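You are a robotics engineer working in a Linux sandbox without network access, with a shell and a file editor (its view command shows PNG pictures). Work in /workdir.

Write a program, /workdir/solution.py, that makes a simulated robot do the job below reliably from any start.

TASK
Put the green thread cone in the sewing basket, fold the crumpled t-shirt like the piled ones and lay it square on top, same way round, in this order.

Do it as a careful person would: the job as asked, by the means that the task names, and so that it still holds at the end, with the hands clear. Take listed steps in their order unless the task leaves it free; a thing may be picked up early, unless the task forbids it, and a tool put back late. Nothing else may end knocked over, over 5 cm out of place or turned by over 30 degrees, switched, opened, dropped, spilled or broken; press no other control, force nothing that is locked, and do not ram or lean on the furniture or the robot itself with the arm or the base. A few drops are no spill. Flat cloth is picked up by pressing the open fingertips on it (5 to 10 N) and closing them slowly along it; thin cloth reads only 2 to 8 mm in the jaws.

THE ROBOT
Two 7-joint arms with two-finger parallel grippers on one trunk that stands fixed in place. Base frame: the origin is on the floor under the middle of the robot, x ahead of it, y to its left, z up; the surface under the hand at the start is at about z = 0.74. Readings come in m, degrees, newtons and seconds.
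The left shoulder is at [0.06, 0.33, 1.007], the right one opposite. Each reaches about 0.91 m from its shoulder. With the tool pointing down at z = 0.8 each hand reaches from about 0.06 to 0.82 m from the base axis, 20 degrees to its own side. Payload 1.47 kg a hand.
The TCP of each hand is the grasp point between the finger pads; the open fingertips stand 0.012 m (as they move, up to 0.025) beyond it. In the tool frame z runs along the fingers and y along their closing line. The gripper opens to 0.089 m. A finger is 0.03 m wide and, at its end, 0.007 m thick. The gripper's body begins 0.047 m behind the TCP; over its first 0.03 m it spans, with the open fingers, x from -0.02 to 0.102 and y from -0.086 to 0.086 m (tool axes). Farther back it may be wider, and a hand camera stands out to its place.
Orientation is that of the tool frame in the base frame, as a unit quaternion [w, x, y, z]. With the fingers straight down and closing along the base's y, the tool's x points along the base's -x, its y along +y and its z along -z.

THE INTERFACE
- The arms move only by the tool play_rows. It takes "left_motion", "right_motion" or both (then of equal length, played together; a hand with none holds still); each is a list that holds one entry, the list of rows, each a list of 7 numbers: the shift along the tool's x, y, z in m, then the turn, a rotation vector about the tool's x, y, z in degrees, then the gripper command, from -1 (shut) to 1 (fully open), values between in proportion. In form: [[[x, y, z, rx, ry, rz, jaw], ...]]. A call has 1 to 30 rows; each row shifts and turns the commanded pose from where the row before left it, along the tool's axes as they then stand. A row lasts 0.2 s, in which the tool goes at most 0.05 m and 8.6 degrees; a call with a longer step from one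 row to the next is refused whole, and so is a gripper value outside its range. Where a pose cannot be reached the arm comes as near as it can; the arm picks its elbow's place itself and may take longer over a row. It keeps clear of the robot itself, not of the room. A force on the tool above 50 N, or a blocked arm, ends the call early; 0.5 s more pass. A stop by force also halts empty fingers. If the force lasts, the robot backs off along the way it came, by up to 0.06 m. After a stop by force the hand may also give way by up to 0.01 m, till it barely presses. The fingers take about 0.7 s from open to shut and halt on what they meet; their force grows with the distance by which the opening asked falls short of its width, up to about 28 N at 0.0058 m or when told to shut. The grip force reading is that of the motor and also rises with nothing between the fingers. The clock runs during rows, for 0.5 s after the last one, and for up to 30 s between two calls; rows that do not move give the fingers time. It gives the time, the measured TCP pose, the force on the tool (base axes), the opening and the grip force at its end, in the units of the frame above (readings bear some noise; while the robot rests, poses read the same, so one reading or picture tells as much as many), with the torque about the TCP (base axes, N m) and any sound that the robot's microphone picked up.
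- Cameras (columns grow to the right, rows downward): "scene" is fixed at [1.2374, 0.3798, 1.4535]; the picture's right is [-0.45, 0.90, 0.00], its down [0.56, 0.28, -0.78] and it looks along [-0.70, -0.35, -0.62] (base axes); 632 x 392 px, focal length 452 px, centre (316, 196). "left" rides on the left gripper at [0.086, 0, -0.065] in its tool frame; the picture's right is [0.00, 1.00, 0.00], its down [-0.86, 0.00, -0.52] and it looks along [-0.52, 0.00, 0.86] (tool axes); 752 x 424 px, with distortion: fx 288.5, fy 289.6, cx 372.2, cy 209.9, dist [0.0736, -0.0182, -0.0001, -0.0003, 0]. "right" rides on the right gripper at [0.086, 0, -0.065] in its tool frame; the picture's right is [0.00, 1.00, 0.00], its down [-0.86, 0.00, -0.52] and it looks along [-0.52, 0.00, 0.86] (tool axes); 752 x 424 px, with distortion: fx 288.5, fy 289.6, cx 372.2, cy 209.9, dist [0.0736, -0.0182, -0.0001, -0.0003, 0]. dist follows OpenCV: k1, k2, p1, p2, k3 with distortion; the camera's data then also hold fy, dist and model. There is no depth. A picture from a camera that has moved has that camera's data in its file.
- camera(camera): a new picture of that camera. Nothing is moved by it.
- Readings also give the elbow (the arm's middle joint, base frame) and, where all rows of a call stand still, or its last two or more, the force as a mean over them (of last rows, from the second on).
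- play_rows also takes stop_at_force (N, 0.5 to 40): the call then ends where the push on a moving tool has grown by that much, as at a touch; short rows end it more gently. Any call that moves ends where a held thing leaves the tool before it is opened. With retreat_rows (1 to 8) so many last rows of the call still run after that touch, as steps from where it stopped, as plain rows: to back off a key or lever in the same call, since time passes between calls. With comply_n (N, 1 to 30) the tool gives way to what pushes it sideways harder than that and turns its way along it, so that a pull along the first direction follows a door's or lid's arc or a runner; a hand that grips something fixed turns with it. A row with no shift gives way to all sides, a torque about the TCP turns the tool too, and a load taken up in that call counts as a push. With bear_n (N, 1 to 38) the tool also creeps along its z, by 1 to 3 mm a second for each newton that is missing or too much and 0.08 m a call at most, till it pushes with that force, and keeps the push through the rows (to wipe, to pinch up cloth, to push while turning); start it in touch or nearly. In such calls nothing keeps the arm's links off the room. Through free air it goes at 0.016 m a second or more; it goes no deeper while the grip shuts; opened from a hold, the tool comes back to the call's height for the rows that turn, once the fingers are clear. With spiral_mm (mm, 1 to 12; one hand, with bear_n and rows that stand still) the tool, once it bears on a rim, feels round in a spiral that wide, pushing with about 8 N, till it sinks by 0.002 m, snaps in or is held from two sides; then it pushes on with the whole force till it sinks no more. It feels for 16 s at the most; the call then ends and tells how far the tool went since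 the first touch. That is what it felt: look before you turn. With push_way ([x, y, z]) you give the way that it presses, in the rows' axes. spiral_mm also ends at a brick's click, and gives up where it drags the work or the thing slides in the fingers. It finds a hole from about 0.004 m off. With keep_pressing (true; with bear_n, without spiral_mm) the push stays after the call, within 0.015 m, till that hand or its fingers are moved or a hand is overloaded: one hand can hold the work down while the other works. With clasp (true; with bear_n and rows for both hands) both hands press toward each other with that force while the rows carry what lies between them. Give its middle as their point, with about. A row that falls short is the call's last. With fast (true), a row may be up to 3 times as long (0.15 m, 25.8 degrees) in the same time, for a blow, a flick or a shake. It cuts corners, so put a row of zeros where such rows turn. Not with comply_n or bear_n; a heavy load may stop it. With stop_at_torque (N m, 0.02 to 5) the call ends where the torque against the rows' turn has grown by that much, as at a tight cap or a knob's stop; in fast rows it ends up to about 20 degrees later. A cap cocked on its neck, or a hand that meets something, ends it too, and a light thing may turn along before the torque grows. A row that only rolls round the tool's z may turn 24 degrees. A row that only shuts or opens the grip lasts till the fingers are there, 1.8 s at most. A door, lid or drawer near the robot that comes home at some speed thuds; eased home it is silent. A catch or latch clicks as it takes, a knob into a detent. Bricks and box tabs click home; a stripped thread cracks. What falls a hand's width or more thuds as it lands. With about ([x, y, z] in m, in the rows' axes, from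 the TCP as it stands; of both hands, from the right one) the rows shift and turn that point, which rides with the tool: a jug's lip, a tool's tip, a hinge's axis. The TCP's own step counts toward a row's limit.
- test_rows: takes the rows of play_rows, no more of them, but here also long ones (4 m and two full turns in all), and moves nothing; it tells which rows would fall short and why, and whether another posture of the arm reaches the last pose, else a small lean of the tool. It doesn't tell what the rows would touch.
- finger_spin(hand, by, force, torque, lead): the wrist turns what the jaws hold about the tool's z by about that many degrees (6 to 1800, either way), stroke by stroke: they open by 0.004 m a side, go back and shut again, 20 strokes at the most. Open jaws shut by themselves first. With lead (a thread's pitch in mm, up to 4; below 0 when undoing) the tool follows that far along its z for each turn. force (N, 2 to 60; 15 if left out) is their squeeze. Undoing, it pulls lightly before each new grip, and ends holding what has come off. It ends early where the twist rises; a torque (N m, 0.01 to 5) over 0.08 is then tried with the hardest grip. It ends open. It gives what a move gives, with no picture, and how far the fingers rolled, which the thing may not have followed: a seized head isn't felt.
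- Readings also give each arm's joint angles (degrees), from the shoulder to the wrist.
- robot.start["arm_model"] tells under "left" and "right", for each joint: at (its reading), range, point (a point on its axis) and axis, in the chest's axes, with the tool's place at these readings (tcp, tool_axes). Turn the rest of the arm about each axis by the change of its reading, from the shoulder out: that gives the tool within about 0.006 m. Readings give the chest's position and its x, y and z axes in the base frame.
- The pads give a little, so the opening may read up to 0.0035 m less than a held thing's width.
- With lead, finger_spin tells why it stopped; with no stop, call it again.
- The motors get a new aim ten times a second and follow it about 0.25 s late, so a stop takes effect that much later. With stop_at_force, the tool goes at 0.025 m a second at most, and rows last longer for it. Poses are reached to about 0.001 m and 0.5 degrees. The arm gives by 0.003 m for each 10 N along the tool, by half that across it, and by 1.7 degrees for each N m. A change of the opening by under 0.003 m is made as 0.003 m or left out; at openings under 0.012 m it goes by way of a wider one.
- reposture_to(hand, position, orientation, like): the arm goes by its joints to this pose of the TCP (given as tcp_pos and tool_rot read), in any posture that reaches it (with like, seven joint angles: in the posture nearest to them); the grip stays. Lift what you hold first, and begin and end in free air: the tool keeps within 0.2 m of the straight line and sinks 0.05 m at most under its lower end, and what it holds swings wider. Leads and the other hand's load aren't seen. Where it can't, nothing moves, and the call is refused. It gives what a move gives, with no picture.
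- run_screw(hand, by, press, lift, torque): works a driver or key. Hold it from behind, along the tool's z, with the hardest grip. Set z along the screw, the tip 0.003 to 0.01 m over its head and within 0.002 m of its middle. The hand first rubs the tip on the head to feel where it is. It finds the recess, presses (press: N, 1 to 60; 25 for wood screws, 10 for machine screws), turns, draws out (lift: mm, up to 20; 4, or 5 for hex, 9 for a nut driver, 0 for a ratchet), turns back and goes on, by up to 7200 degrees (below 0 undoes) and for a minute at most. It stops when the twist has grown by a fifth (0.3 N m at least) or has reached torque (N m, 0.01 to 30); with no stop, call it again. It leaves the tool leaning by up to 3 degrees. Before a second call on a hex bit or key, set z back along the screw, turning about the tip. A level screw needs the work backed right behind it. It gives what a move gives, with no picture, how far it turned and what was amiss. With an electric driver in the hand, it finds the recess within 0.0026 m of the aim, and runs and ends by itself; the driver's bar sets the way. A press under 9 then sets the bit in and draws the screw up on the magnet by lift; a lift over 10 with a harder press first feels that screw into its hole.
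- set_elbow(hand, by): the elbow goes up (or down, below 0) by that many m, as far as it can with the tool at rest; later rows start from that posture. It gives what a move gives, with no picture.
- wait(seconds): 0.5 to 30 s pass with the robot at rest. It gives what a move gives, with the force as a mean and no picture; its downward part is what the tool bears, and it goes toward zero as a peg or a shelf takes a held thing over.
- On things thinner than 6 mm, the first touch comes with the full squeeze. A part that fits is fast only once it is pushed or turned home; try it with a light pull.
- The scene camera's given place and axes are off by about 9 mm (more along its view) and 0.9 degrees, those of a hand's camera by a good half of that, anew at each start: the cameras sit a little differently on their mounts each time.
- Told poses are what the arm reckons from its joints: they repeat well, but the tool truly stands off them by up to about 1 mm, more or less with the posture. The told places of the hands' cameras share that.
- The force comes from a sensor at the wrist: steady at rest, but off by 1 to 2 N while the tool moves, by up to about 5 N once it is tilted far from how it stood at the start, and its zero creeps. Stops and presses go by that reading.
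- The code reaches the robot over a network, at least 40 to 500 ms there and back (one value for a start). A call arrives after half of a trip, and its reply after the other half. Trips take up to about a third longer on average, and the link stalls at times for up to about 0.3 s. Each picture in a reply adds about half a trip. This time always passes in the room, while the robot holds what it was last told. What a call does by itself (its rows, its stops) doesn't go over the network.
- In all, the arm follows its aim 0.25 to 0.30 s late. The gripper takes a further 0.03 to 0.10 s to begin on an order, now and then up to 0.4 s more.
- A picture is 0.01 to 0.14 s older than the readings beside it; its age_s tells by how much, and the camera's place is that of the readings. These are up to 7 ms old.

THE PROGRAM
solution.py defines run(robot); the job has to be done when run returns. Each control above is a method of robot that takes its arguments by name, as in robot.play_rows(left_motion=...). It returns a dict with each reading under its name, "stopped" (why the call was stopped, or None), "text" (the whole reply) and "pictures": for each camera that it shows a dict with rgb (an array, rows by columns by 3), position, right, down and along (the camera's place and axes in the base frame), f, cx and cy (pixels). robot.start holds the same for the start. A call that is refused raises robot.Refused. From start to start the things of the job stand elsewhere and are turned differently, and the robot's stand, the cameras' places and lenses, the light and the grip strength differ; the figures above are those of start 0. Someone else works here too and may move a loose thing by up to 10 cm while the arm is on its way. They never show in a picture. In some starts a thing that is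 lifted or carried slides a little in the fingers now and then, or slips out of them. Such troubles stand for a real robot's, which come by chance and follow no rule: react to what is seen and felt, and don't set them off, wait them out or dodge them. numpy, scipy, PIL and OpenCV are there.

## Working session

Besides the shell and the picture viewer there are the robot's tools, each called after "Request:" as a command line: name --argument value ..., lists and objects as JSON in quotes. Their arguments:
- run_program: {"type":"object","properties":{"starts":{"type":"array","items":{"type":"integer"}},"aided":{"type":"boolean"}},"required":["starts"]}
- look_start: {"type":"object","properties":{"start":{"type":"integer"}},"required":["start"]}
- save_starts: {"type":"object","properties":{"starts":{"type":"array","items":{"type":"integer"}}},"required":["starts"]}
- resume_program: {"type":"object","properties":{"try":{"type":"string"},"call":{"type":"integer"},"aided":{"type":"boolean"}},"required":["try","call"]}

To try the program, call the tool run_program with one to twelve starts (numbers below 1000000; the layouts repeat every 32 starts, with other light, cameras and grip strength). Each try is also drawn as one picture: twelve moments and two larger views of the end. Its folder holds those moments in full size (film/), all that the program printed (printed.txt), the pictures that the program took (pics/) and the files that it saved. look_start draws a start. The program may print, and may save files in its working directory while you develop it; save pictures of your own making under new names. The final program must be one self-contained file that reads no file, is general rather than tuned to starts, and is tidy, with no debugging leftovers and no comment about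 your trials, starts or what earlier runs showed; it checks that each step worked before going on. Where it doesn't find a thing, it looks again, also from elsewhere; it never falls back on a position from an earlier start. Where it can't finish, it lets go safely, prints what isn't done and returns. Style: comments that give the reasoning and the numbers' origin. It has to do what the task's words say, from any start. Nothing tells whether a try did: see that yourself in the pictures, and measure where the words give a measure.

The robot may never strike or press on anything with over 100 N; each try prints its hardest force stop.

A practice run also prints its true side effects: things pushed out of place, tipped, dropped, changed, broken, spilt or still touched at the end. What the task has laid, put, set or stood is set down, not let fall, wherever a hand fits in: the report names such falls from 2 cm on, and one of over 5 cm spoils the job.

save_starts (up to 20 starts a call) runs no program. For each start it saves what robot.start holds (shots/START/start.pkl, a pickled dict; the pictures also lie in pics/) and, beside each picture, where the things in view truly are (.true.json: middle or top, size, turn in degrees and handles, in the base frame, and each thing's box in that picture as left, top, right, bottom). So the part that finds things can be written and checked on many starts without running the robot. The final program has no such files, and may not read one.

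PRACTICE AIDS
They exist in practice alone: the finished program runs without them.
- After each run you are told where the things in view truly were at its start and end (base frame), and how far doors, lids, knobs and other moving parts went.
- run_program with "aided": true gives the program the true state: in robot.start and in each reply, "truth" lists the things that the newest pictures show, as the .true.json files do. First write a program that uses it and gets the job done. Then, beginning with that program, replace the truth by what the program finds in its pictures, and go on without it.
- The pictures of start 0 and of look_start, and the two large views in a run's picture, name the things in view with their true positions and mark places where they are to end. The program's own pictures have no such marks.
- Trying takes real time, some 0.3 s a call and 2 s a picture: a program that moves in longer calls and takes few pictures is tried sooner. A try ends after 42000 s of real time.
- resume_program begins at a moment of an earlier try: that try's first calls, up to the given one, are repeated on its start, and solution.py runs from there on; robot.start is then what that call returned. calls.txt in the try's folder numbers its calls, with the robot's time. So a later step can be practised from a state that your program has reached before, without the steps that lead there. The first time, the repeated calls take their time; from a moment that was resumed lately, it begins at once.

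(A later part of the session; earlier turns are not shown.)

```bash
cd /workdir; cat src/d_bench.py
```

```text
# ------------------------------------------------------------- the workplace

BASKET_HEIGHT, CONE_HEIGHT = 0.05, 0.086      # as the cameras measure them
# The ray, in the tool's axes, through the middle of that part of a hand camera's
# picture which the open fingers leave free (rows 0 to 268), and the camera's place.
FREE_RAY, CAMERA = unit((-0.325, 0.0, 0.98)), np.array([0.086, 0.0, -0.065])


def nearer_hand(xy):
    return "left" if xy[1] > 0.1 else "right"


class Pile:
    """The folded shirts. Their frame lies in the middle, and points to the collar."""

    def __init__(self, frame, length, width, dot):
        self.frame, self.length, self.width, self.dot = frame, length, width, dot
        self.centre, self.outline = frame.origin, rectangle(frame.origin, frame.up, length, width)

    def moved(self, frame):
        return Pile(frame, self.length, self.width, frame.place(self.frame.local(self.dot)))


class Bench:
    """Knows where things are, and moves the hands among them."""

    def __init__(self, robot):
        self.arms = Arms(robot)
        self.fix = {hand: np.zeros(6) for hand in HANDS}
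        self.table = 0.74                     # from the robot's description
        self.pile_level = self.table + 0.035  # of the pile's print, until the camera has measured it
        self.pile_top = self.table + 0.045    # what a fingertip meets, until one has felt it
        self.pile = self.basket = None
        self.edge = 0.3
        self.centre = np.array([0.55, 0.0])   # of the free room between basket and pile

    # ---- moving

    def obstacles(self):
        """Outlines with the height of their tops."""
        found = [(self.pile.outline, self.pile_top)] if self.pile else []
        if self.basket is not None:
            found += [(self.basket, self.table + BASKET_HEIGHT),
                      (rectangle(middle(self.basket), direction(0), 0.07, 0.07), self.table + CONE_HEIGHT + 0.01)]
        return found

    def clear(self, s):
        """Whether the hand keeps off table, pile and basket in this pose."""
        points = hand_points(s)
        if points[8:, 2].min() < self.table + 0.02:
            return False
        for outline, top in self.obstacles():
            for i, p in enumerate(points):
                # Fingertips may press on a top; the rest of the hand stays over it. Outlines are good to 0.008 m.
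                if p[2] < top + (-0.005 if i < 4 else 0.002) and depth_in(outline, p) > -0.008:
                    return False
        return True

    def rest(self, hand):
        """A pose beside the work, out of the other arm's way and out of its camera's."""
        y = SIDE[hand] * max(0.3, SIDE[hand] * self.centre[1] + 0.37)
        return pose((0.42, y), self.table + 0.3, 180.0 + 25 * SIDE[hand], gap=OPEN)

    def go_alone(self, hand, goal):
        """Take one hand to a pose, and the other to rest: farther out than usual if the first needs the room."""
        other, busy = OTHER[hand], arm_balls(hand, goal)
        aside = self.rest(other)
        for _ in range(4):
            if gap_between(busy, arm_balls(other, aside)) < 0.08:
                aside[XY] += (-0.02, 0.05 * SIDE[other])
        self.go(**{hand: goal, other: aside})

    def raised(self, hand, s, height=0.15):
        return within_reach(hand, changed(s, z=max(s[Z], self.table + height)))

    def routes(self, goals):
        """Ways to the goals over the things on the table: directly or by way of rest, both at once or in turn."""
        def orders(legs):
            yield [dict(zip(legs, poses)) for poses in zip(*legs.values())]
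            for hands in itertools.permutations(legs) if len(legs) == 2 else ():
                yield [{hand: s} for hand in hands for s in legs[hand]]

        at = self.arms.at
        leave = {h: [self.raised(h, at[h]), self.rest(h)] for h in goals}
        arrive = {h: [self.raised(h, s), s] for h, s in goals.items()}
        for stations in itertools.chain(orders({h: leave[h][:1] + arrive[h] for h in goals}),
                                        (a + b for a in orders(leave) for b in orders(arrive))):
            paths = {h: [at[h]] for h in goals}
            for station in stations:
                for hand, path in paths.items():
                    path.append(station.get(hand, path[-1]))
            yield {h: path[1:] for h, path in paths.items()}

    def go(self, **goals):
        """Take empty hands to poses."""
        try:
            self.travel(goals)
        except Trouble:
            # Long moves can wind an arm up; it is unwound at its resting place.
            self.withdraw(*HANDS)
            self.travel(goals)

    def travel(self, goals):
        arms = self.arms
        if ("left" in goals and azimuth("left", goals["left"]) > -20
                and (arms.joint("left", 1) > 40 or abs(arms.joint("left", 3)) > 35)):
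            # Drawn straight back from across the table, the left arm would put its elbow out, where a wall may be.
            arms.move(left=[self.raised("left", arms.at["left"], 0.2)])
            arms.reset("left", self.rest("left"))
        paths = next((paths for paths in self.routes(goals) if arms.feasible(**paths)), None)
        if paths is None:
            raise Trouble("no way for the %s hand" % " and the ".join(goals))
        arms.move(**paths)
        for hand, goal in goals.items():
            if goal[Z] > self.table + 0.22:
                arms.untwist(hand)

    def grips(self, hand, xy, way, gap, z=None, slack=45):
        """Poses that pinch at xy, closing along way or up to slack degrees off it, each with a cost; the best first.

        The hand leans only about its closing line, so that both fingertips touch."""
        found = []
        for twist in range(-slack, slack + 1, 15):
            for yaw in yaws_closing_along(hand, xy, direction(heading(way) + twist)):
                for lean in (-20, -10, 0, 10, 20, 30, 40):
                    camera = -direction(yaw)
                    s = pose(xy + camera * 0.012 * np.clip(lean / 20, -1, 1), 0.0, yaw, lean * camera, gap)
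                    s[Z] = (self.table if z is None else z) + 0.001 + 0.8 * finger_drop(s)
                    cost = abs(twist) + 0.8 * abs(lean) + 0.15 * yaw_strain(hand, s) - 8 * SIDE[hand] * camera[1]
                    if reachable(hand, s) and yaw_strain(hand, s) < 150:
                        found.append((cost, s))
        return [(cost, s) for cost, s in sorted(found, key=lambda option: option[0]) if self.clear(s)]

    def edge_grips(self, hand, xy, inward, gap, slack):
        """Grips on an edge, as cost and [open pose, shut pose].

        The inner finger stays where it presses, and the outer one sweeps the edge up to it."""
        found = []
        for cost, grip in self.grips(hand, xy, inward, gap, slack=slack):
            closing = axes(grip)[:2, 1]
            opened = changed(grip, xy=grip[XY] - closing * np.sign(closing @ inward) * (gap / 2 - 0.002))
            if self.clear(opened):
                found.append((cost, [opened, changed(grip, gap=0.0)]))
        return found

    def pair(self, xy, height, half, yaws, lean, angle=0.0):
        """Poses for both hands, either side of a place. Close together, they lean apart to make room."""
        across = direction(angle + 90)
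        found = {}
        for hand in HANDS:
            out = SIDE[hand] * across
            s = within_reach(hand, pose(xy + half * out, self.table + height, yaws[hand] + angle,
                                        lean * direction(angle) - (10 if half < 0.13 else 3) * out))
            plain = 180.0 + azimuth(hand, s)
            s[YAW] = np.clip(s[YAW], plain - 140, plain + 140)
            while not self.clear(s):
                s[Z] += 0.005
            found[hand] = s
        return found

    def through(self, *stations, **options):
        """Move both hands through pairs of poses."""
        return self.arms.move(**{hand: [poses[hand] for poses in stations] for hand in HANDS}, **options)

    def best_pair(self, options):
        """Of each hand's paths, listed with their costs, the cheapest two that leave the arms room; or None."""
        left, right = ([(cost, path, [arm_balls(hand, s) for s in path]) for cost, path in options[hand][:80]]
                       for hand in HANDS)
        for a, b in sorted(itertools.product(left, right), key=lambda pair: pair[0][0] + pair[1][0]):
            if all(gap_between(*balls) > 0.022 for balls in zip(a[2], b[2])):
                return a[0] + b[0], {"left": a[1], "right": b[1]}
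        return None

    def press(self, **goals):
        """Lower hands the last bit on to the cloth; one that meets a thick layer stays on top of it."""
        arms = self.arms
        while goals and arms.move(touch=12.0, **{h: [s] for h, s in goals.items()}):
            del goals[max(goals, key=lambda h: arms.force(h)[2])]

    def pinch(self, grips, ends=None):
        """Press the open fingertips on the cloth and shut them; with ends, the hands slide there as they shut.

        Returns whether they all got hold."""
        arms = self.arms
        self.go(**{h: changed(s, z=s[Z] + 0.02) for h, s in grips.items()})
        self.press(**grips)
        paths = {}
        for hand in grips:
            s = arms.at[hand]
            change = ends[hand] - grips[hand] if ends else np.zeros(7)
            paths[hand] = [changed(s + change * k, gap=s[GAP] * (1 - k)) for k in (0.25, 0.5, 0.75, 1, 1)]
        arms.move(**{h: path if ends else path[-1:] for h, path in paths.items()})
        return all(arms.holds(hand) for hand in grips)

    def pinch_edge(self, paths):
        """Pinch with both hands by the first two poses of their paths. After a miss they let go, and False is returned."""
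        if self.pinch({h: path[0] for h, path in paths.items()}, {h: path[1] for h, path in paths.items()}):
            return True
        self.release(*HANDS)
        return False

    def release(self, *hands):
        """Open a little and draw the fingers straight out of the cloth."""
        paths = {}
        for hand in hands:
            s = changed(self.arms.at[hand], gap=0.03)
            out = within_reach(hand, backed(s, 0.05))
            paths[hand] = [s, out, within_reach(hand, changed(out, z=out[Z] + 0.06))]
        try:
            self.arms.move(step=0.03, **paths)
        except Trouble:
            self.let_go()

    def withdraw(self, *hands):
        """Open the hands, raise them, and take them to rest by their joints.

        Where the arms cross, the one that reaches farther is on top, so it goes first. A blocked one gets a second go."""
        arms = self.arms
        waiting = sorted(hands, key=lambda hand: -arms.at[hand][0])
        for hand in waiting * 2:
            if hand in waiting:
                s = changed(arms.at[hand], gap=np.clip(arms.width(hand) + 0.02, 0.03, OPEN))
                with suppress(Trouble):
                    arms.move(**{hand: [s, s, self.raised(hand, s)]})
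                with suppress(Trouble):
                    # On its way by the joints a hand may sink by 0.05 m, and the basket is as high.
                    if arms.at[hand][Z] > self.table + 0.1:
                        arms.reset(hand, self.rest(hand))
                        waiting.remove(hand)

    def put_down(self, hands):
        """Lower what the hands hold on to the free room; two hands keep their distance."""
        arms = self.arms
        between = np.mean([arms.at[hand][XY] for hand in hands], 0)
        shift = np.clip(between, self.centre - (0.1, 0.1), self.centre + (0.02, 0.1)) - between
        above = {}
        for hand in hands:
            s = arms.at[hand]
            lean = unit(s[LEAN]) * min(np.linalg.norm(s[LEAN]), 30.0)
            above[hand] = within_reach(hand, changed(s, xy=s[XY] + shift, z=self.table + 0.13, lean=lean))
        arms.move(**{hand: [s] for hand, s in above.items()})
        arms.move(touch=5.0, **{hand: [changed(s, z=self.table + 0.02)] for hand, s in above.items()})

    def let_go(self):
        """After a mishap: put down what the hands hold, and take them to their resting places."""
        arms = self.arms
        # If one hand loses its hold on the way down, the other carries on alone.
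        for _ in HANDS:
            loaded = [hand for hand in HANDS if arms.holds(hand) and arms.at[hand][Z] > self.table + 0.06]
            if loaded:
                self.withdraw(*(hand for hand in HANDS if hand not in loaded))
                with suppress(Trouble):
                    self.put_down(loaded)
                    break
        self.withdraw(*HANDS)

    # ---- looking

    def view(self, hand):
        return View(self.arms.picture(hand), self.fix[hand])

    def look_pose(self, hand, xy, distance):
        """A pose that has a place in the middle of the camera's free view, as near straight down as the arm reaches."""
        out = unit(xy - SHOULDER[hand][:2])
        for extra in (0, 4, -4, 8, -8, 12, -12, 16, -16, 20, -20, 25, -25, 30, -30, 40):
            s = pose((0, 0), 0, 180.0, np.array([18.0, 0.0]) + extra * out, OPEN)
            s[:3] = np.r_[xy, self.table] - axes(s) @ (distance * FREE_RAY + CAMERA - (0, 0, TIP))
            if SPAN_MIN + 0.05 < span(hand, s) < SPAN_MAX - 0.02:
                return s
        raise Trouble("the %s camera can't be brought over a place" % hand)

    def look(self, hand, xy, distance):
        self.go_alone(hand, self.look_pose(hand, np.asarray(xy), distance))
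        return self.view(hand)

    def see_basket(self, view):
        """Update the basket's outline, if the picture shows all of it: its rim is a full rectangle."""
        for outline in patches(view.map(self.table + BASKET_HEIGHT), BLUE, 0.012):
            centre, way, length, width = box_around(outline)
            if 0.16 < length < 0.24 and 0.12 < width < 0.2 and view.shows(outline, self.table + BASKET_HEIGHT):
                self.basket = rectangle(centre, way, length, width)
                return True
        return False

    def see_pile(self, view):
        """Update the pile: a yellow rectangle with the print's red dot in its middle and green words under that."""
        rgb = view.map(self.pile_level)
        for outline in patches(rgb, YELLOW, 0.03):
            centre, way, length, width = box_around(outline)
            dot = mark_on(rgb, outline, RED, 15)
            if (dot is not None and dist(dot, centre) < 0.04 and length < 0.3
                    and area(outline) > 0.82 * length * width and view.shows(outline, self.pile_level)):
                words = words_on(rgb, outline)
                if abs(way @ unit(dot - words)) < 0.7:
                    way, length, width = perp(way), width, length
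                self.pile = Pile(Frame(centre, heading(way * np.sign(way @ (dot - words)))), length, width, dot)
                return True
        return False

    def cloth_in(self, view, height=0.005):
        """The largest piece of yellow on the table that is not the pile, or None."""
        z = self.table + height
        rgb = view.map(z)
        rgb[:max(0, int(to_cell((self.edge - 0.06, 0))[1]))] = 0
        corners = [np.r_[p, level] for p in self.pile.outline for level in (self.table, self.pile_top)]
        hidden = cv2.convexHull(view.places(view.pixels(corners), z).astype(np.float32))[:, 0]
        rgb[morph(filled(hidden), cv2.MORPH_DILATE, 0.004)] = 0
        near = [o for o in patches(rgb, YELLOW, 0.004) if dist(middle(o), self.centre) < 0.45]
        return Cloth(near[0], mark_on(rgb, near[0], RED, 15)) if near else None

    def look_at_cloth(self, xy=None, distance=0.64, height=0.005):
        """Look at the shirt; again, and from farther off, if a part of it is out of the picture."""
        xy = self.centre if xy is None else xy
        for attempt in range(3):
            view = self.look("right", xy, min(distance + 0.05 * attempt, 0.72))
            cloth = self.cloth_in(view, height)
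            if cloth and (attempt == 2 or view.shows(cloth.outline, self.table + height)):
                return cloth
            xy = (cloth.outline.min(0) + cloth.outline.max(0)) / 2 if cloth else self.centre - (0.1 * attempt, 0.1)
        raise Trouble("the shirt is not to be seen")

    def look_at_packet(self, frame):
        """The folded shirt as a band from its crease on, which is about where a frame is."""
        # Its rounded edges stand about 0.012 m over the table.
        packet = Band(self.look_at_cloth(frame.place((0.12, 0)), 0.45, 0.012), frame)
        if abs(packet.length - (LENGTH + SHORT) / 2) > 0.025 or abs(packet.width - self.pile.width - 0.005) > 0.025 or packet.bulge > 0.018:
            raise Trouble("the folded shirt is out of shape")
        return packet

    # ---- getting to know the place

    def survey(self):
        """Find basket, pile and the table's near edge, and the free room between them."""
        arms = self.arms
        for hand in HANDS:
            arms.reset(hand, pose((0.45, 0.26 * SIDE[hand] - 0.04), self.table + 0.46, 180.0, (22, 0)))
        for hand, see, y in (("left", self.see_basket, 0.38), ("right", self.see_pile, -0.4)):
            for place in ((0.55, y), (0.7, y), (0.4, y), (0.55, y / 2), (0.55, 1.4 * y)):
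                self.go(**{hand: self.look_pose(hand, np.array(place), 0.68)})
                if see(self.view(hand)):
                    break
            else:
                raise Trouble("the %s is not to be seen" % ("basket" if hand == "left" else "pile"))
        self.centre[1] = (self.basket[:, 1].min() + self.pile.outline[:, 1].max()) / 2
        self.calibrate()
        view = self.look("right", (0.45, self.centre[1]), 0.64)
        self.edge = near_edge(view.map(self.table), (0.55, self.centre[1]))
        self.centre[0] = self.hem_line() + LENGTH / 2

    def hem_line(self):
        """The x where the flat shirt begins: on the table, and not so near that the arms are cramped."""
        return max(self.edge + 0.012, 0.34)

    def folding_place(self):
        """Where the flat shirt is to lie: clear of pile and basket, and as near the middle as that allows.

        Each side is folded by both hands, so each arm has to reach across to the other's hem corner. Before
        that, both have to hold the hem over the collar's place; high up they reach 0.855 m from the shoulder."""
        def cost(frame):
            inside = max(depth_in(outline, p) for outline, _ in self.obstacles() for p in frame.place(Fit.points[::3]))
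            stretch = max(dist(frame.place((LENGTH, SIDE[h] * HEM[1])), SHOULDER[h][:2]) for h in HANDS)
            return (4 * max(0.0, inside + 0.04) + abs(frame.origin[1]) + 0.3 * abs(frame.place(FLOWER)[1])
                    + 0.003 * abs(frame.angle) + 6 * max(0.0, stretch - 0.855))

        return min((Frame((max(self.edge + 0.012 + HEM[1] * abs(direction(angle)[1]), self.hem_line()), y), angle)
                    for angle in range(-20, 21, 5) for y in self.centre[1] + np.arange(-0.15, 0.151, 0.01)), key=cost)

    def calibrate(self):
        """Find how the right camera sits on its mount, and the pile's height, from views of the pile's red dot."""
        dot = np.r_[self.pile.dot, self.pile_level]
        facing = 180.0 + heading(dot[:2] - SHOULDER["right"][:2])
        seen = []
        for turn, height, aside in ((0, 0.36, 0.12), (-80, 0.34, 0.0), (-80, 0.13, 0.0), (0, 0.13, 0.0),
                                    (80, 0.13, 0.0), (80, 0.34, 0.0), (0, 0.36, -0.12)):
            s = pose(dot[:2] + aside * direction(facing - 90), dot[2] + height, facing + turn, gap=OPEN)
            self.go(right=within_reach("right", s))
            view = View(self.arms.picture("right"))
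            pixel = view.spot(RED, dot, 0.04)
            if pixel is not None:
                seen.append((view, pixel))

        def misses(x):
            for view, _ in seen:
                view.mount(x[:6])
            # In units of the errors to expect: half a pixel; 5 mm and 0.01 rad on the mount; 0.02 m for the dot.
            return np.r_[np.ravel([view.pixels(x[6:]) - pixel for view, pixel in seen]) / 0.5,
                         x[:3] / 0.005, x[3:6] / 0.01, (x[6:] - dot) / 0.02]

        if len(seen) >= 4:
            x = least_squares(misses, np.r_[np.zeros(6), dot], loss="soft_l1", x_scale=0.01).x
            # The pile's rounded edges and its collar stand a little higher than its print.
            self.fix["right"], self.pile_level, self.pile_top = x[:6], x[8], x[8] + 0.008
        self.see_pile(self.look("right", self.pile.centre, 0.45))
```

```bash
cd /workdir; cat src/f_spread.py src/g_fold.py
```

```text
# ------------------------------------------------------- spreading the shirt

# For each kind of hold: how far the shirt hangs under the hands, and how far apart they can get at most.
HANG = {"corners": (0.37, 0.5), "sleeves": (0.33, 2 * SLEEVE[1]), "hem": (LENGTH, 2 * HEM[1])}
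# A round of spreading, folding and piling takes 400 to 800 s. After so many seconds none is begun, and none carried on.
LAST_ROUND, LAST_LIFT = 1900.0, 2600.0


class Hold:
    """Two corners to lift the shirt by."""

    def __init__(self, kind, corners, left_first=None, sleeve=None):
        self.kind, self.corners = kind, corners
        self.left_first = left_first      # whether the first corner is meant for the left hand; None: either
        self.sleeve = sleeve              # the corner that is taken to be a sleeve's tip


class Spreader:
    """Brings the shirt to lie flat and face down, its hem toward the robot.

    Hung from any two points and trailed on to the table, it shows true corners on its free side. From those it
    gets to the sleeves' tips; hung from them it shows its hem, and hung from that it falls flat."""

    def __init__(self, bench):
        self.bench, self.arms = bench, bench.arms
        self.history = []                 # the kinds of hold so far
        self.put = []                     # where the hands last let go
        self.sleeve = None                # the one of those places where a sleeve's tip lies

    def drag_out(self, corners, level=None):
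        """Hang the shirt from one corner, so that it comes undone, and trail it across the table."""
        bench, arms = self.bench, self.arms
        options = [(30 * rank + cost, hand, grip) for rank, corner in enumerate(corners) for hand in HANDS
                   for cost, grip in bench.grips(hand, corner.held, corner.inward, 0.04, level, slack=90)]
        if not options:
            raise Trouble("no corner of the shirt is within reach")
        _, hand, grip = min(options, key=lambda option: option[0])
        side = SIDE[hand]
        bench.go_alone(hand, bench.raised(hand, grip))
        if not bench.pinch({hand: grip}):
            raise Trouble("the hand missed the cloth")
        x, y, yaw = bench.hem_line() + 0.12, bench.centre[1], 180.0 + 20 * side
        # The shirt is 0.5 m at its longest.
        path = [changed(arms.at[hand], z=arms.at[hand][Z] + 0.15),
                pose((x, y - 0.14 * side), bench.table + 0.52, yaw, (20, -25 * side)),
                pose((x, y + 0.15 * side), bench.table + 0.07, yaw, (5, -15 * side)),
                pose((x, y + 0.2 * side), bench.table + 0.025, yaw, (0, -10 * side))]
        arms.move(**{hand: [within_reach(hand, s) for s in path]})
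        self.put, self.sleeve = [arms.at[hand][XY].copy()], None
        bench.release(hand)

    def corner_pairs(self, cloth):
        """Holds for a shirt whose shape is not yet to be made out: they work toward the sleeves' tips."""
        a, b, apex = cloth.extremes()
        a, b = sorted((a, b), key=lambda corner: corner.share - 0.5 * dist(corner.xy, apex.xy))
        if self.history[-1:] != ["corners"] or max(min(dist(end.xy, p) for p in self.put) for end in (a, b)) > 0.07:
            return [Hold("corners", pair) for pair in ((a, b), (apex, a), (apex, b))]
        # Now a and b are the corners just let go. Together they would only give the same again,
        # and a notch in the taut edge between them is no armpit.
        tips = [tip for notch, tip in cloth.sleeves() if abs((notch - a.xy) @ perp(unit(b.xy - a.xy))) > 0.055]
        known = [end for end in (a, b) if self.sleeve is not None and dist(end.xy, self.sleeve) < 0.08]
        known += [tip for tip in tips if min(dist(tip.xy, end.xy) for end in (a, b)) < 0.04]
        found = [Hold("corners", (tip, end), sleeve=tip) for tip in tips if tip not in known
                 for end in known + sorted((a, b), key=lambda end: -dist(end.xy, tip.xy))]
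        found += [Hold("corners", (end, apex), sleeve=end) for end in known]
        return found + [Hold("corners", (apex, end)) for end in (a, b)]

    def holds(self, cloth, fit):
        """Ways to lift the shirt, the most promising first."""
        face_up = fit.face_up()
        # Laid face down with its hem near, the shirt has its left side (+1) in the left hand.
        left_first = None if face_up is None else not face_up
        found = []
        # A pinch keeps its bend when the cloth turns over under it, so the hem is only taken where it lies near.
        if fit.shows_hem() and abs(fit.frame.angle) < 60:
            found.append(Hold("hem", [fit.hem_corner(side) for side in (1, -1)], True))
        if fit.shows_sleeves():
            tips = [fit.sleeve_tip(side) or (fit.outermost(side) if fit.shows_hem() else None) for side in (1, -1)]
            sleeves = Hold("sleeves", tips, left_first)
            found.insert(0 if face_up or self.history[-2:] == ["hem"] * 2 else len(found), sleeves)
        if self.history[-3:] != ["corners"] * 3:
            found += [hold for hold in self.corner_pairs(cloth) if dist(*(c.xy for c in hold.corners)) > 0.22]
        return [hold for hold in found if None not in hold.corners]

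    def grips_for(self, kind, left, right):
        bench, line = self.bench, unit(left.xy - right.xy)
        if line[1] < -0.25:               # the arms would cross
            return None
        options = {}
        for hand, corner in (("left", left), ("right", right)):
            if kind == "hem":
                # Closing along the hem wraps the side seam, and so holds both front and back.
                grips = bench.grips(hand, corner.xy - 0.014 * SIDE[hand] * line - 0.002 * perp(line), line, 0.045, slack=30)
            else:
                grips = bench.grips(hand, corner.held, corner.inward, 0.04, slack=90)
            # The hands will turn with the line between them till that lies square to the robot.
            options[hand] = sorted(((cost + 0.4 * max(0.0, abs(s[YAW] - wrap(heading(line) - 90.0) - 180.0) - 60),
                                     [s, bench.raised(hand, s)]) for cost, s in grips),
                                   key=lambda option: option[0])
        return bench.best_pair(options)

    def take(self, hold):
        """Pinch both corners. Returns whether the first is in the left hand; None if they are out of reach."""
        options = []
        for first in (True, False):
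            pair = self.grips_for(hold.kind, *(hold.corners if first else hold.corners[::-1]))
            if pair:
                options.append((hold.left_first not in (None, first), *pair, first))
        if not options:
            return None
        _, _, paths, first = min(options, key=lambda option: option[:2])
        if not self.bench.pinch({hand: path[0] for hand, path in paths.items()}):
            raise Trouble("a hand missed the cloth")
        return first

    def lift(self):
        """Raise both hands off the table; returns half their distance and their yaws for a square lay."""
        bench, at = self.bench, self.arms.at
        line = at["left"][:3] - at["right"][:3]
        angle, half = wrap(heading(line) - 90.0), max(0.46 * np.linalg.norm(line), 0.09)
        yaws = {hand: at[hand][YAW] - angle for hand in HANDS}
        top = max(bench.table + 0.13, *(at[hand][Z] for hand in HANDS))
        stations = [{hand: within_reach(hand, changed(at[hand], xy=at[hand][XY] - 0.04 * SIDE[hand] * line[:2], z=top))
                     for hand in HANDS}]
        if abs(angle) > 45:
            # With one hand behind the other, they come side by side before they go higher.
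            stations.append(bench.pair(at["right"][XY] + line[:2] / 2, 0.16, half, yaws, 0, 35 * np.sign(angle)))
        bench.through(*stations, step=0.035)
        return half, yaws

    def lay(self, kind):
        """Hang the shirt between the hands, draw it taut, and trail it on to the table.

        Held by the hem it is trailed toward the robot, else away from it: either way the hem comes to lie near."""
        bench, arms, (drop, widest) = self.bench, self.arms, HANG[kind]
        half, yaws = self.lift()
        if kind == "hem":
            frame, first, last, lean = bench.folding_place(), drop + 0.04, 0.012, 15
            while any(far_out(h, frame.place((first, SIDE[h] * half)), bench.table + drop + 0.02) for h in HANDS):
                first -= 0.01
        else:
            frame, first, last, lean = Frame((bench.hem_line(), bench.centre[1]), 0.0), 0.01, drop + 0.025, 0

        def stage(share, height):
            return bench.pair(frame.place((first + share * (last - first), 0)), height, half, yaws, lean, frame.angle)

        high = stage(0.0, drop + 0.025)
        bench.through(stage(0.3, drop), high)
        # Slack cloth pulls with under 1 N; taut, the force rises at once.
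        bench.through({h: changed(s, xy=frame.place((first, SIDE[h] * max(widest / 2, half)))) for h, s in high.items()},
                      step=0.005, touch=2.5)
        if not all(arms.holds(hand) for hand in HANDS):
            raise Trouble("the shirt slipped out of a hand")
        half = dist(arms.at["left"][XY], arms.at["right"][XY]) / 2 - 0.004
        bench.through(stage(0.45, 0.55 * drop), stage(0.9, 0.045), stage(1.0, 0.016), step=0.035)
        self.put = [arms.at[hand][XY].copy() for hand in HANDS]
        bench.release(*HANDS)

    def change_hands(self):
        """Turn the shirt about: put the corners down one behind the other, and take each with the other hand."""
        bench = self.bench
        half, yaws = self.lift()
        near = bench.hem_line() + 0.03
        half = min(half, (0.72 - near) / 2)              # either hand can pinch as far out as x = 0.72 m
        side = -1.0 if bench.centre[1] > 0 else 1.0      # they go to the side nearer to the robot's middle
        end = np.array([near + half, bench.centre[1] + 0.12 * side])
        angle = 84.0 * side
        # The shirt is trailed there from as far to the other side as the arms have room for.
        for trail in (0.24, 0.18, 0.12, 0.06):
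            start = end - (0, trail * side)
            stations = [bench.pair(start, 0.28, half, yaws, 0, angle / 2), bench.pair(start, 0.25, half, yaws, 0, angle),
                        bench.pair(end, 0.02, half, yaws, 0, angle)]
            if self.arms.apart(**{hand: [poses[hand] for poses in stations] for hand in HANDS}) > 0.01:
                break
        bench.through(*stations)
        put = {hand: self.arms.at[hand][XY].copy() for hand in HANDS}
        bench.release(*HANDS)
        cloth = bench.look_at_cloth()
        corners = [cloth.corner(put[hand] - end + (0, 0.06 * side), put[hand], 0.06) for hand in ("right", "left")]
        if None in corners or self.take(Hold("sleeves", corners, True)) is None:
            raise Trouble("the shirt could not be taken the other way round")

    def is_flat(self, fit):
        """Face down, at its full length, with straight sides and both shoulders out.

        The sleeves may be tucked under: with the sides folded in, they then lie folded back, as is usual."""
        length = np.ptp(fit.cloth.points @ fit.frame.up)
        shoulders = fit.frame.place([(0.35, side * 0.13) for side in (1, -1)])
        return (fit.face_up() is False and abs(fit.frame.angle) < 35 and abs(length - LENGTH) < 0.025
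                and min(fit.side_share(side, 0.04, 0.2) for side in (1, -1)) > 0.7
                and min(depth_in(fit.cloth.outline, p) for p in shoulders) > 0.0)

    def step(self, cloth, fit):
        """Lift the shirt once and lay it down again; returns the kind of hold."""
        a, b, apex = cloth.extremes()
        if dist(a.xy, b.xy) < 0.28:
            corners = cloth.sharpest()
            if self.history[-1:] == ["drag"]:
                # Hung from the same corner it would fall the same way.
                corners.sort(key=lambda corner: -dist(corner.xy, self.put[0]))
            self.drag_out(corners)
            return "drag"
        for hold in self.holds(cloth, fit):
            left_first = self.take(hold)
            if left_first is not None:
                if hold.kind == "sleeves" and hold.left_first not in (None, left_first):
                    self.change_hands()
                self.lay(hold.kind)
                self.sleeve = hold.sleeve and self.put[0 if left_first else 1]
                return hold.kind
        self.drag_out([tip for _, tip in cloth.sleeves()[:1]] + cloth.sharpest())
        return "drag"

    def run(self):
        bench = self.bench
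        for steps_left in reversed(range(25)):
            try:
                cloth = bench.look_at_cloth()
                fit = Fit(cloth)
                # Hung from its sleeves it keeps a pleat across the chest; that falls out when it hangs from the hem.
                if self.history[-1:] == ["hem"] and self.is_flat(fit):
                    return fit
                if not steps_left or self.arms.time > LAST_LIFT:
                    break
                self.history.append(self.step(cloth, fit))
            except Trouble:
                self.history.append("mishap")
                bench.let_go()
        raise Trouble("the shirt could not be spread out")


# ------------------------------------------------------------------- folding

# The hem is folded up to this far short of the neck, which gives the pile's length and leaves the collar free.
SHORT = 0.054
# How far in from an edge the inner finger presses: as little as holds, and more after each miss.
BITES = (0.022, 0.028, 0.034)


class Folder:
    """Folds the flat shirt, face down: both sides in, then the hem up toward the shoulders."""

    def __init__(self, bench, fit):
        self.bench, self.arms, self.fit = bench, bench.arms, fit
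        self.half = bench.pile.width / 2 + 0.003

    def arcs(self, hand, start, goal, crease, inward, height, pull=0.0, loose_layers=False):
        """Paths, with their costs, that pinch an edge at start and carry it over a crease to the goal."""
        bench, options = self.bench, []
        before, after = (crease - start) @ inward, (goal - crease) @ inward
        aside = (goal - start) - ((goal - start) @ inward) * inward
        for cost, (opened, shut) in bench.edge_grips(hand, start, inward, 0.04, 30):
            drawn = changed(shut, xy=shut[XY] - pull * inward, z=shut[Z] + 0.004)
            pinch = [opened, shut]
            if loose_layers:
                # With the inner finger up on four layers, the hand tips so that the outer one stays on the table
                # and gets under the lowest. It comes down only once it is safely in from the table's edge.
                pinch = [changed(s, lean=s[LEAN] + tip * inward) for s, tip in ((opened, 5.5), (shut, 14.0))]
                pinch = [changed(s, z=bench.table + finger_drop(s) + up) for s, up in zip(pinch, (-0.0005, -0.001))]
            for lean in (25, 12, 0):
                # On the way up the flap is at its full length, which draws out any pleat. The arc is a little
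                # flat, so that the shirt is not dragged; leaning over with it, the fingers lay the edge flatter.
                path = [drawn] + [changed(shut, xy=drawn[XY] + min(1.0, 3 * k) * aside
                                          + inward * (before - after * np.cos(np.pi * k)),
                                          z=shut[Z] + 0.85 * after * np.sin(np.pi * k) + height * k,
                                          lean=shut[LEAN] - lean * k * inward) for k in np.linspace(0, 1, 7)[1:]]
                # Let go, the pinched edge stands up; the finger behind it strokes it down.
                path += [changed(path[-1], gap=0.02), changed(path[-1], xy=path[-1][XY] + 0.02 * inward, gap=0.02)]
                path = [within_reach(hand, s) for s in path]
                if all(reachable(hand, s) and yaw_strain(hand, s) < 135 and bench.clear(s) for s in path):
                    # Through a straight wrist the arm would swing its elbow about.
                    straight = np.clip(38 - min(wrist_bend(hand, s) for s in path), 0, 16)
                    # With its wrist nearer than x = 0.3 m, an arm that reaches across has to wind round the trunk.
                    cramped = max(0.0, 0.3 - min(backed(s, WRIST_BACK + TIP)[0] for s in path))
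                    options.append((cost + 25 - lean + 1.5 * straight + 600 * cramped, pinch + path))
        return sorted(options, key=lambda option: option[0])

    def fold(self, plans):
        """Make a fold with both hands, by the cheapest of the plans. Returns False if they didn't get hold."""
        bench, arms = self.bench, self.arms
        plans = [plan for plan in map(bench.best_pair, plans) if plan]
        if not plans:
            raise Trouble("an edge of the shirt is out of reach")
        paths = min(plans, key=lambda plan: plan[0])[1]
        if not bench.pinch_edge(paths):
            return False
        arms.move(step=0.022, **{h: path[2:-2] for h, path in paths.items()})
        if not all(arms.holds(hand) for hand in HANDS):
            raise Trouble("the shirt slipped out of a hand")
        with suppress(Trouble):           # the fold is made; the next look tells how well
            arms.move(step=0.01, **{h: [path[-2], path[-2], path[-1]] for h, path in paths.items()})
        bench.release(*HANDS)
        return True

    def look(self):
        return self.bench.look_at_cloth(self.fit.frame.place((LENGTH / 2, 0)), 0.6)

    def fold_side(self, side, half, bite):
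        """Fold one side in, by its hem corner and its sleeve, at a crease so far from the middle."""
        frame, hem, tip = self.fit.frame, self.fit.hem_corner(side), self.fit.outermost(side)
        if hem is None:
            raise Trouble("a side of the shirt is in disorder")
        inward, crease = -side * frame.left, frame.place((0, side * half))

        def over(hand, start, height, gathered=0.0):
            # The bend of the crease takes up 0.003 m of cloth.
            goal = start + (2 * (crease - start) @ inward + gathered - 0.003) * inward
            return self.arcs(hand, start, goal, crease, inward, height)

        def sleeve(hand):
            # Close beside pile or basket there is no room for a finger outside the tip; it is then taken farther in.
            return sorted(((cost + 1500 * more, path) for more in (0.0, 0.015, 0.03)
                           for cost, path in over(hand, tip.xy + (bite + more) * tip.inward, 0.024)),
                          key=lambda option: option[0])

        # The last pinch has left the hem's corner gathered; in the fold it comes out to its full width again.
        up, across = frame.local(hem.xy) * (1, side)
        corner = (frame.place((up + 0.018, side * (across - bite))), 0.011, HEM[1] - across - 0.011)
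        return self.fold([{hand: sleeve(hand), OTHER[hand]: over(OTHER[hand], *corner)} for hand in HANDS])

    def fold_across(self, strip, bite):
        """Fold the hem up. Returns the frame of what is left, from the crease on; None if the hands got no hold."""
        frame, crease = strip.frame, (LENGTH + 0.004 - SHORT) / 2
        # The shirt is first drawn nearer: by 0.02 m to pull out any pleat, and by more where the hands would
        # lie too flat at the far end, its hem over the table's edge if need be.
        farthest = max(dist(frame.place((2 * crease, SIDE[h] * 0.06)), SHOULDER[h][:2]) for h in HANDS)
        pull = np.clip(farthest - 0.7, 0.02, np.clip(frame.origin[0] - 0.27, 0.02, 0.13))
        across = strip.width / 2 - 0.026
        if self.fold([{h: self.arcs(h, frame.place((bite, SIDE[h] * across)), frame.place((2 * crease - bite, SIDE[h] * across)),
                                    frame.place((crease, 0)), frame.up, 0.024, pull, True) for h in HANDS}]):
            return Frame(frame.place((crease - pull, 0)), frame.angle)
        return None

    def fold_sides(self):
        half = self.half
        for side in (1, -1):
            for bite in BITES:
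                if self.fold_side(side, half, bite):
                    break
                self.fit = Fit(self.look(), self.fit.frame)
            else:
                raise Trouble("the hands got no hold of a side of the shirt")
            if side == 1:
                self.fit = Fit(self.look(), self.fit.frame)
                edge = self.fit.side_edge(side, 0.02, 0.36)
                if len(edge) < 40 or np.percentile(abs(edge - half), 90) > 0.022:
                    raise Trouble("a side fold did not come out straight")
                # What the first crease is off is partly made up for by the second.
                half -= np.clip(np.median(edge) - half, -0.006, 0.006)

    def run(self):
        """Returns the folded shirt as a band."""
        bench = self.bench
        self.fold_sides()
        for bite in BITES:
            strip = Band(self.look(), self.fit.frame)
            if abs(strip.width - 2 * self.half) > 0.022 or strip.bulge > 0.015:
                raise Trouble("the side folds are not square")
            frame = self.fold_across(strip, bite)
            if frame:
                return bench.look_at_packet(frame)
        raise Trouble("the hands got no hold of the hem")
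```

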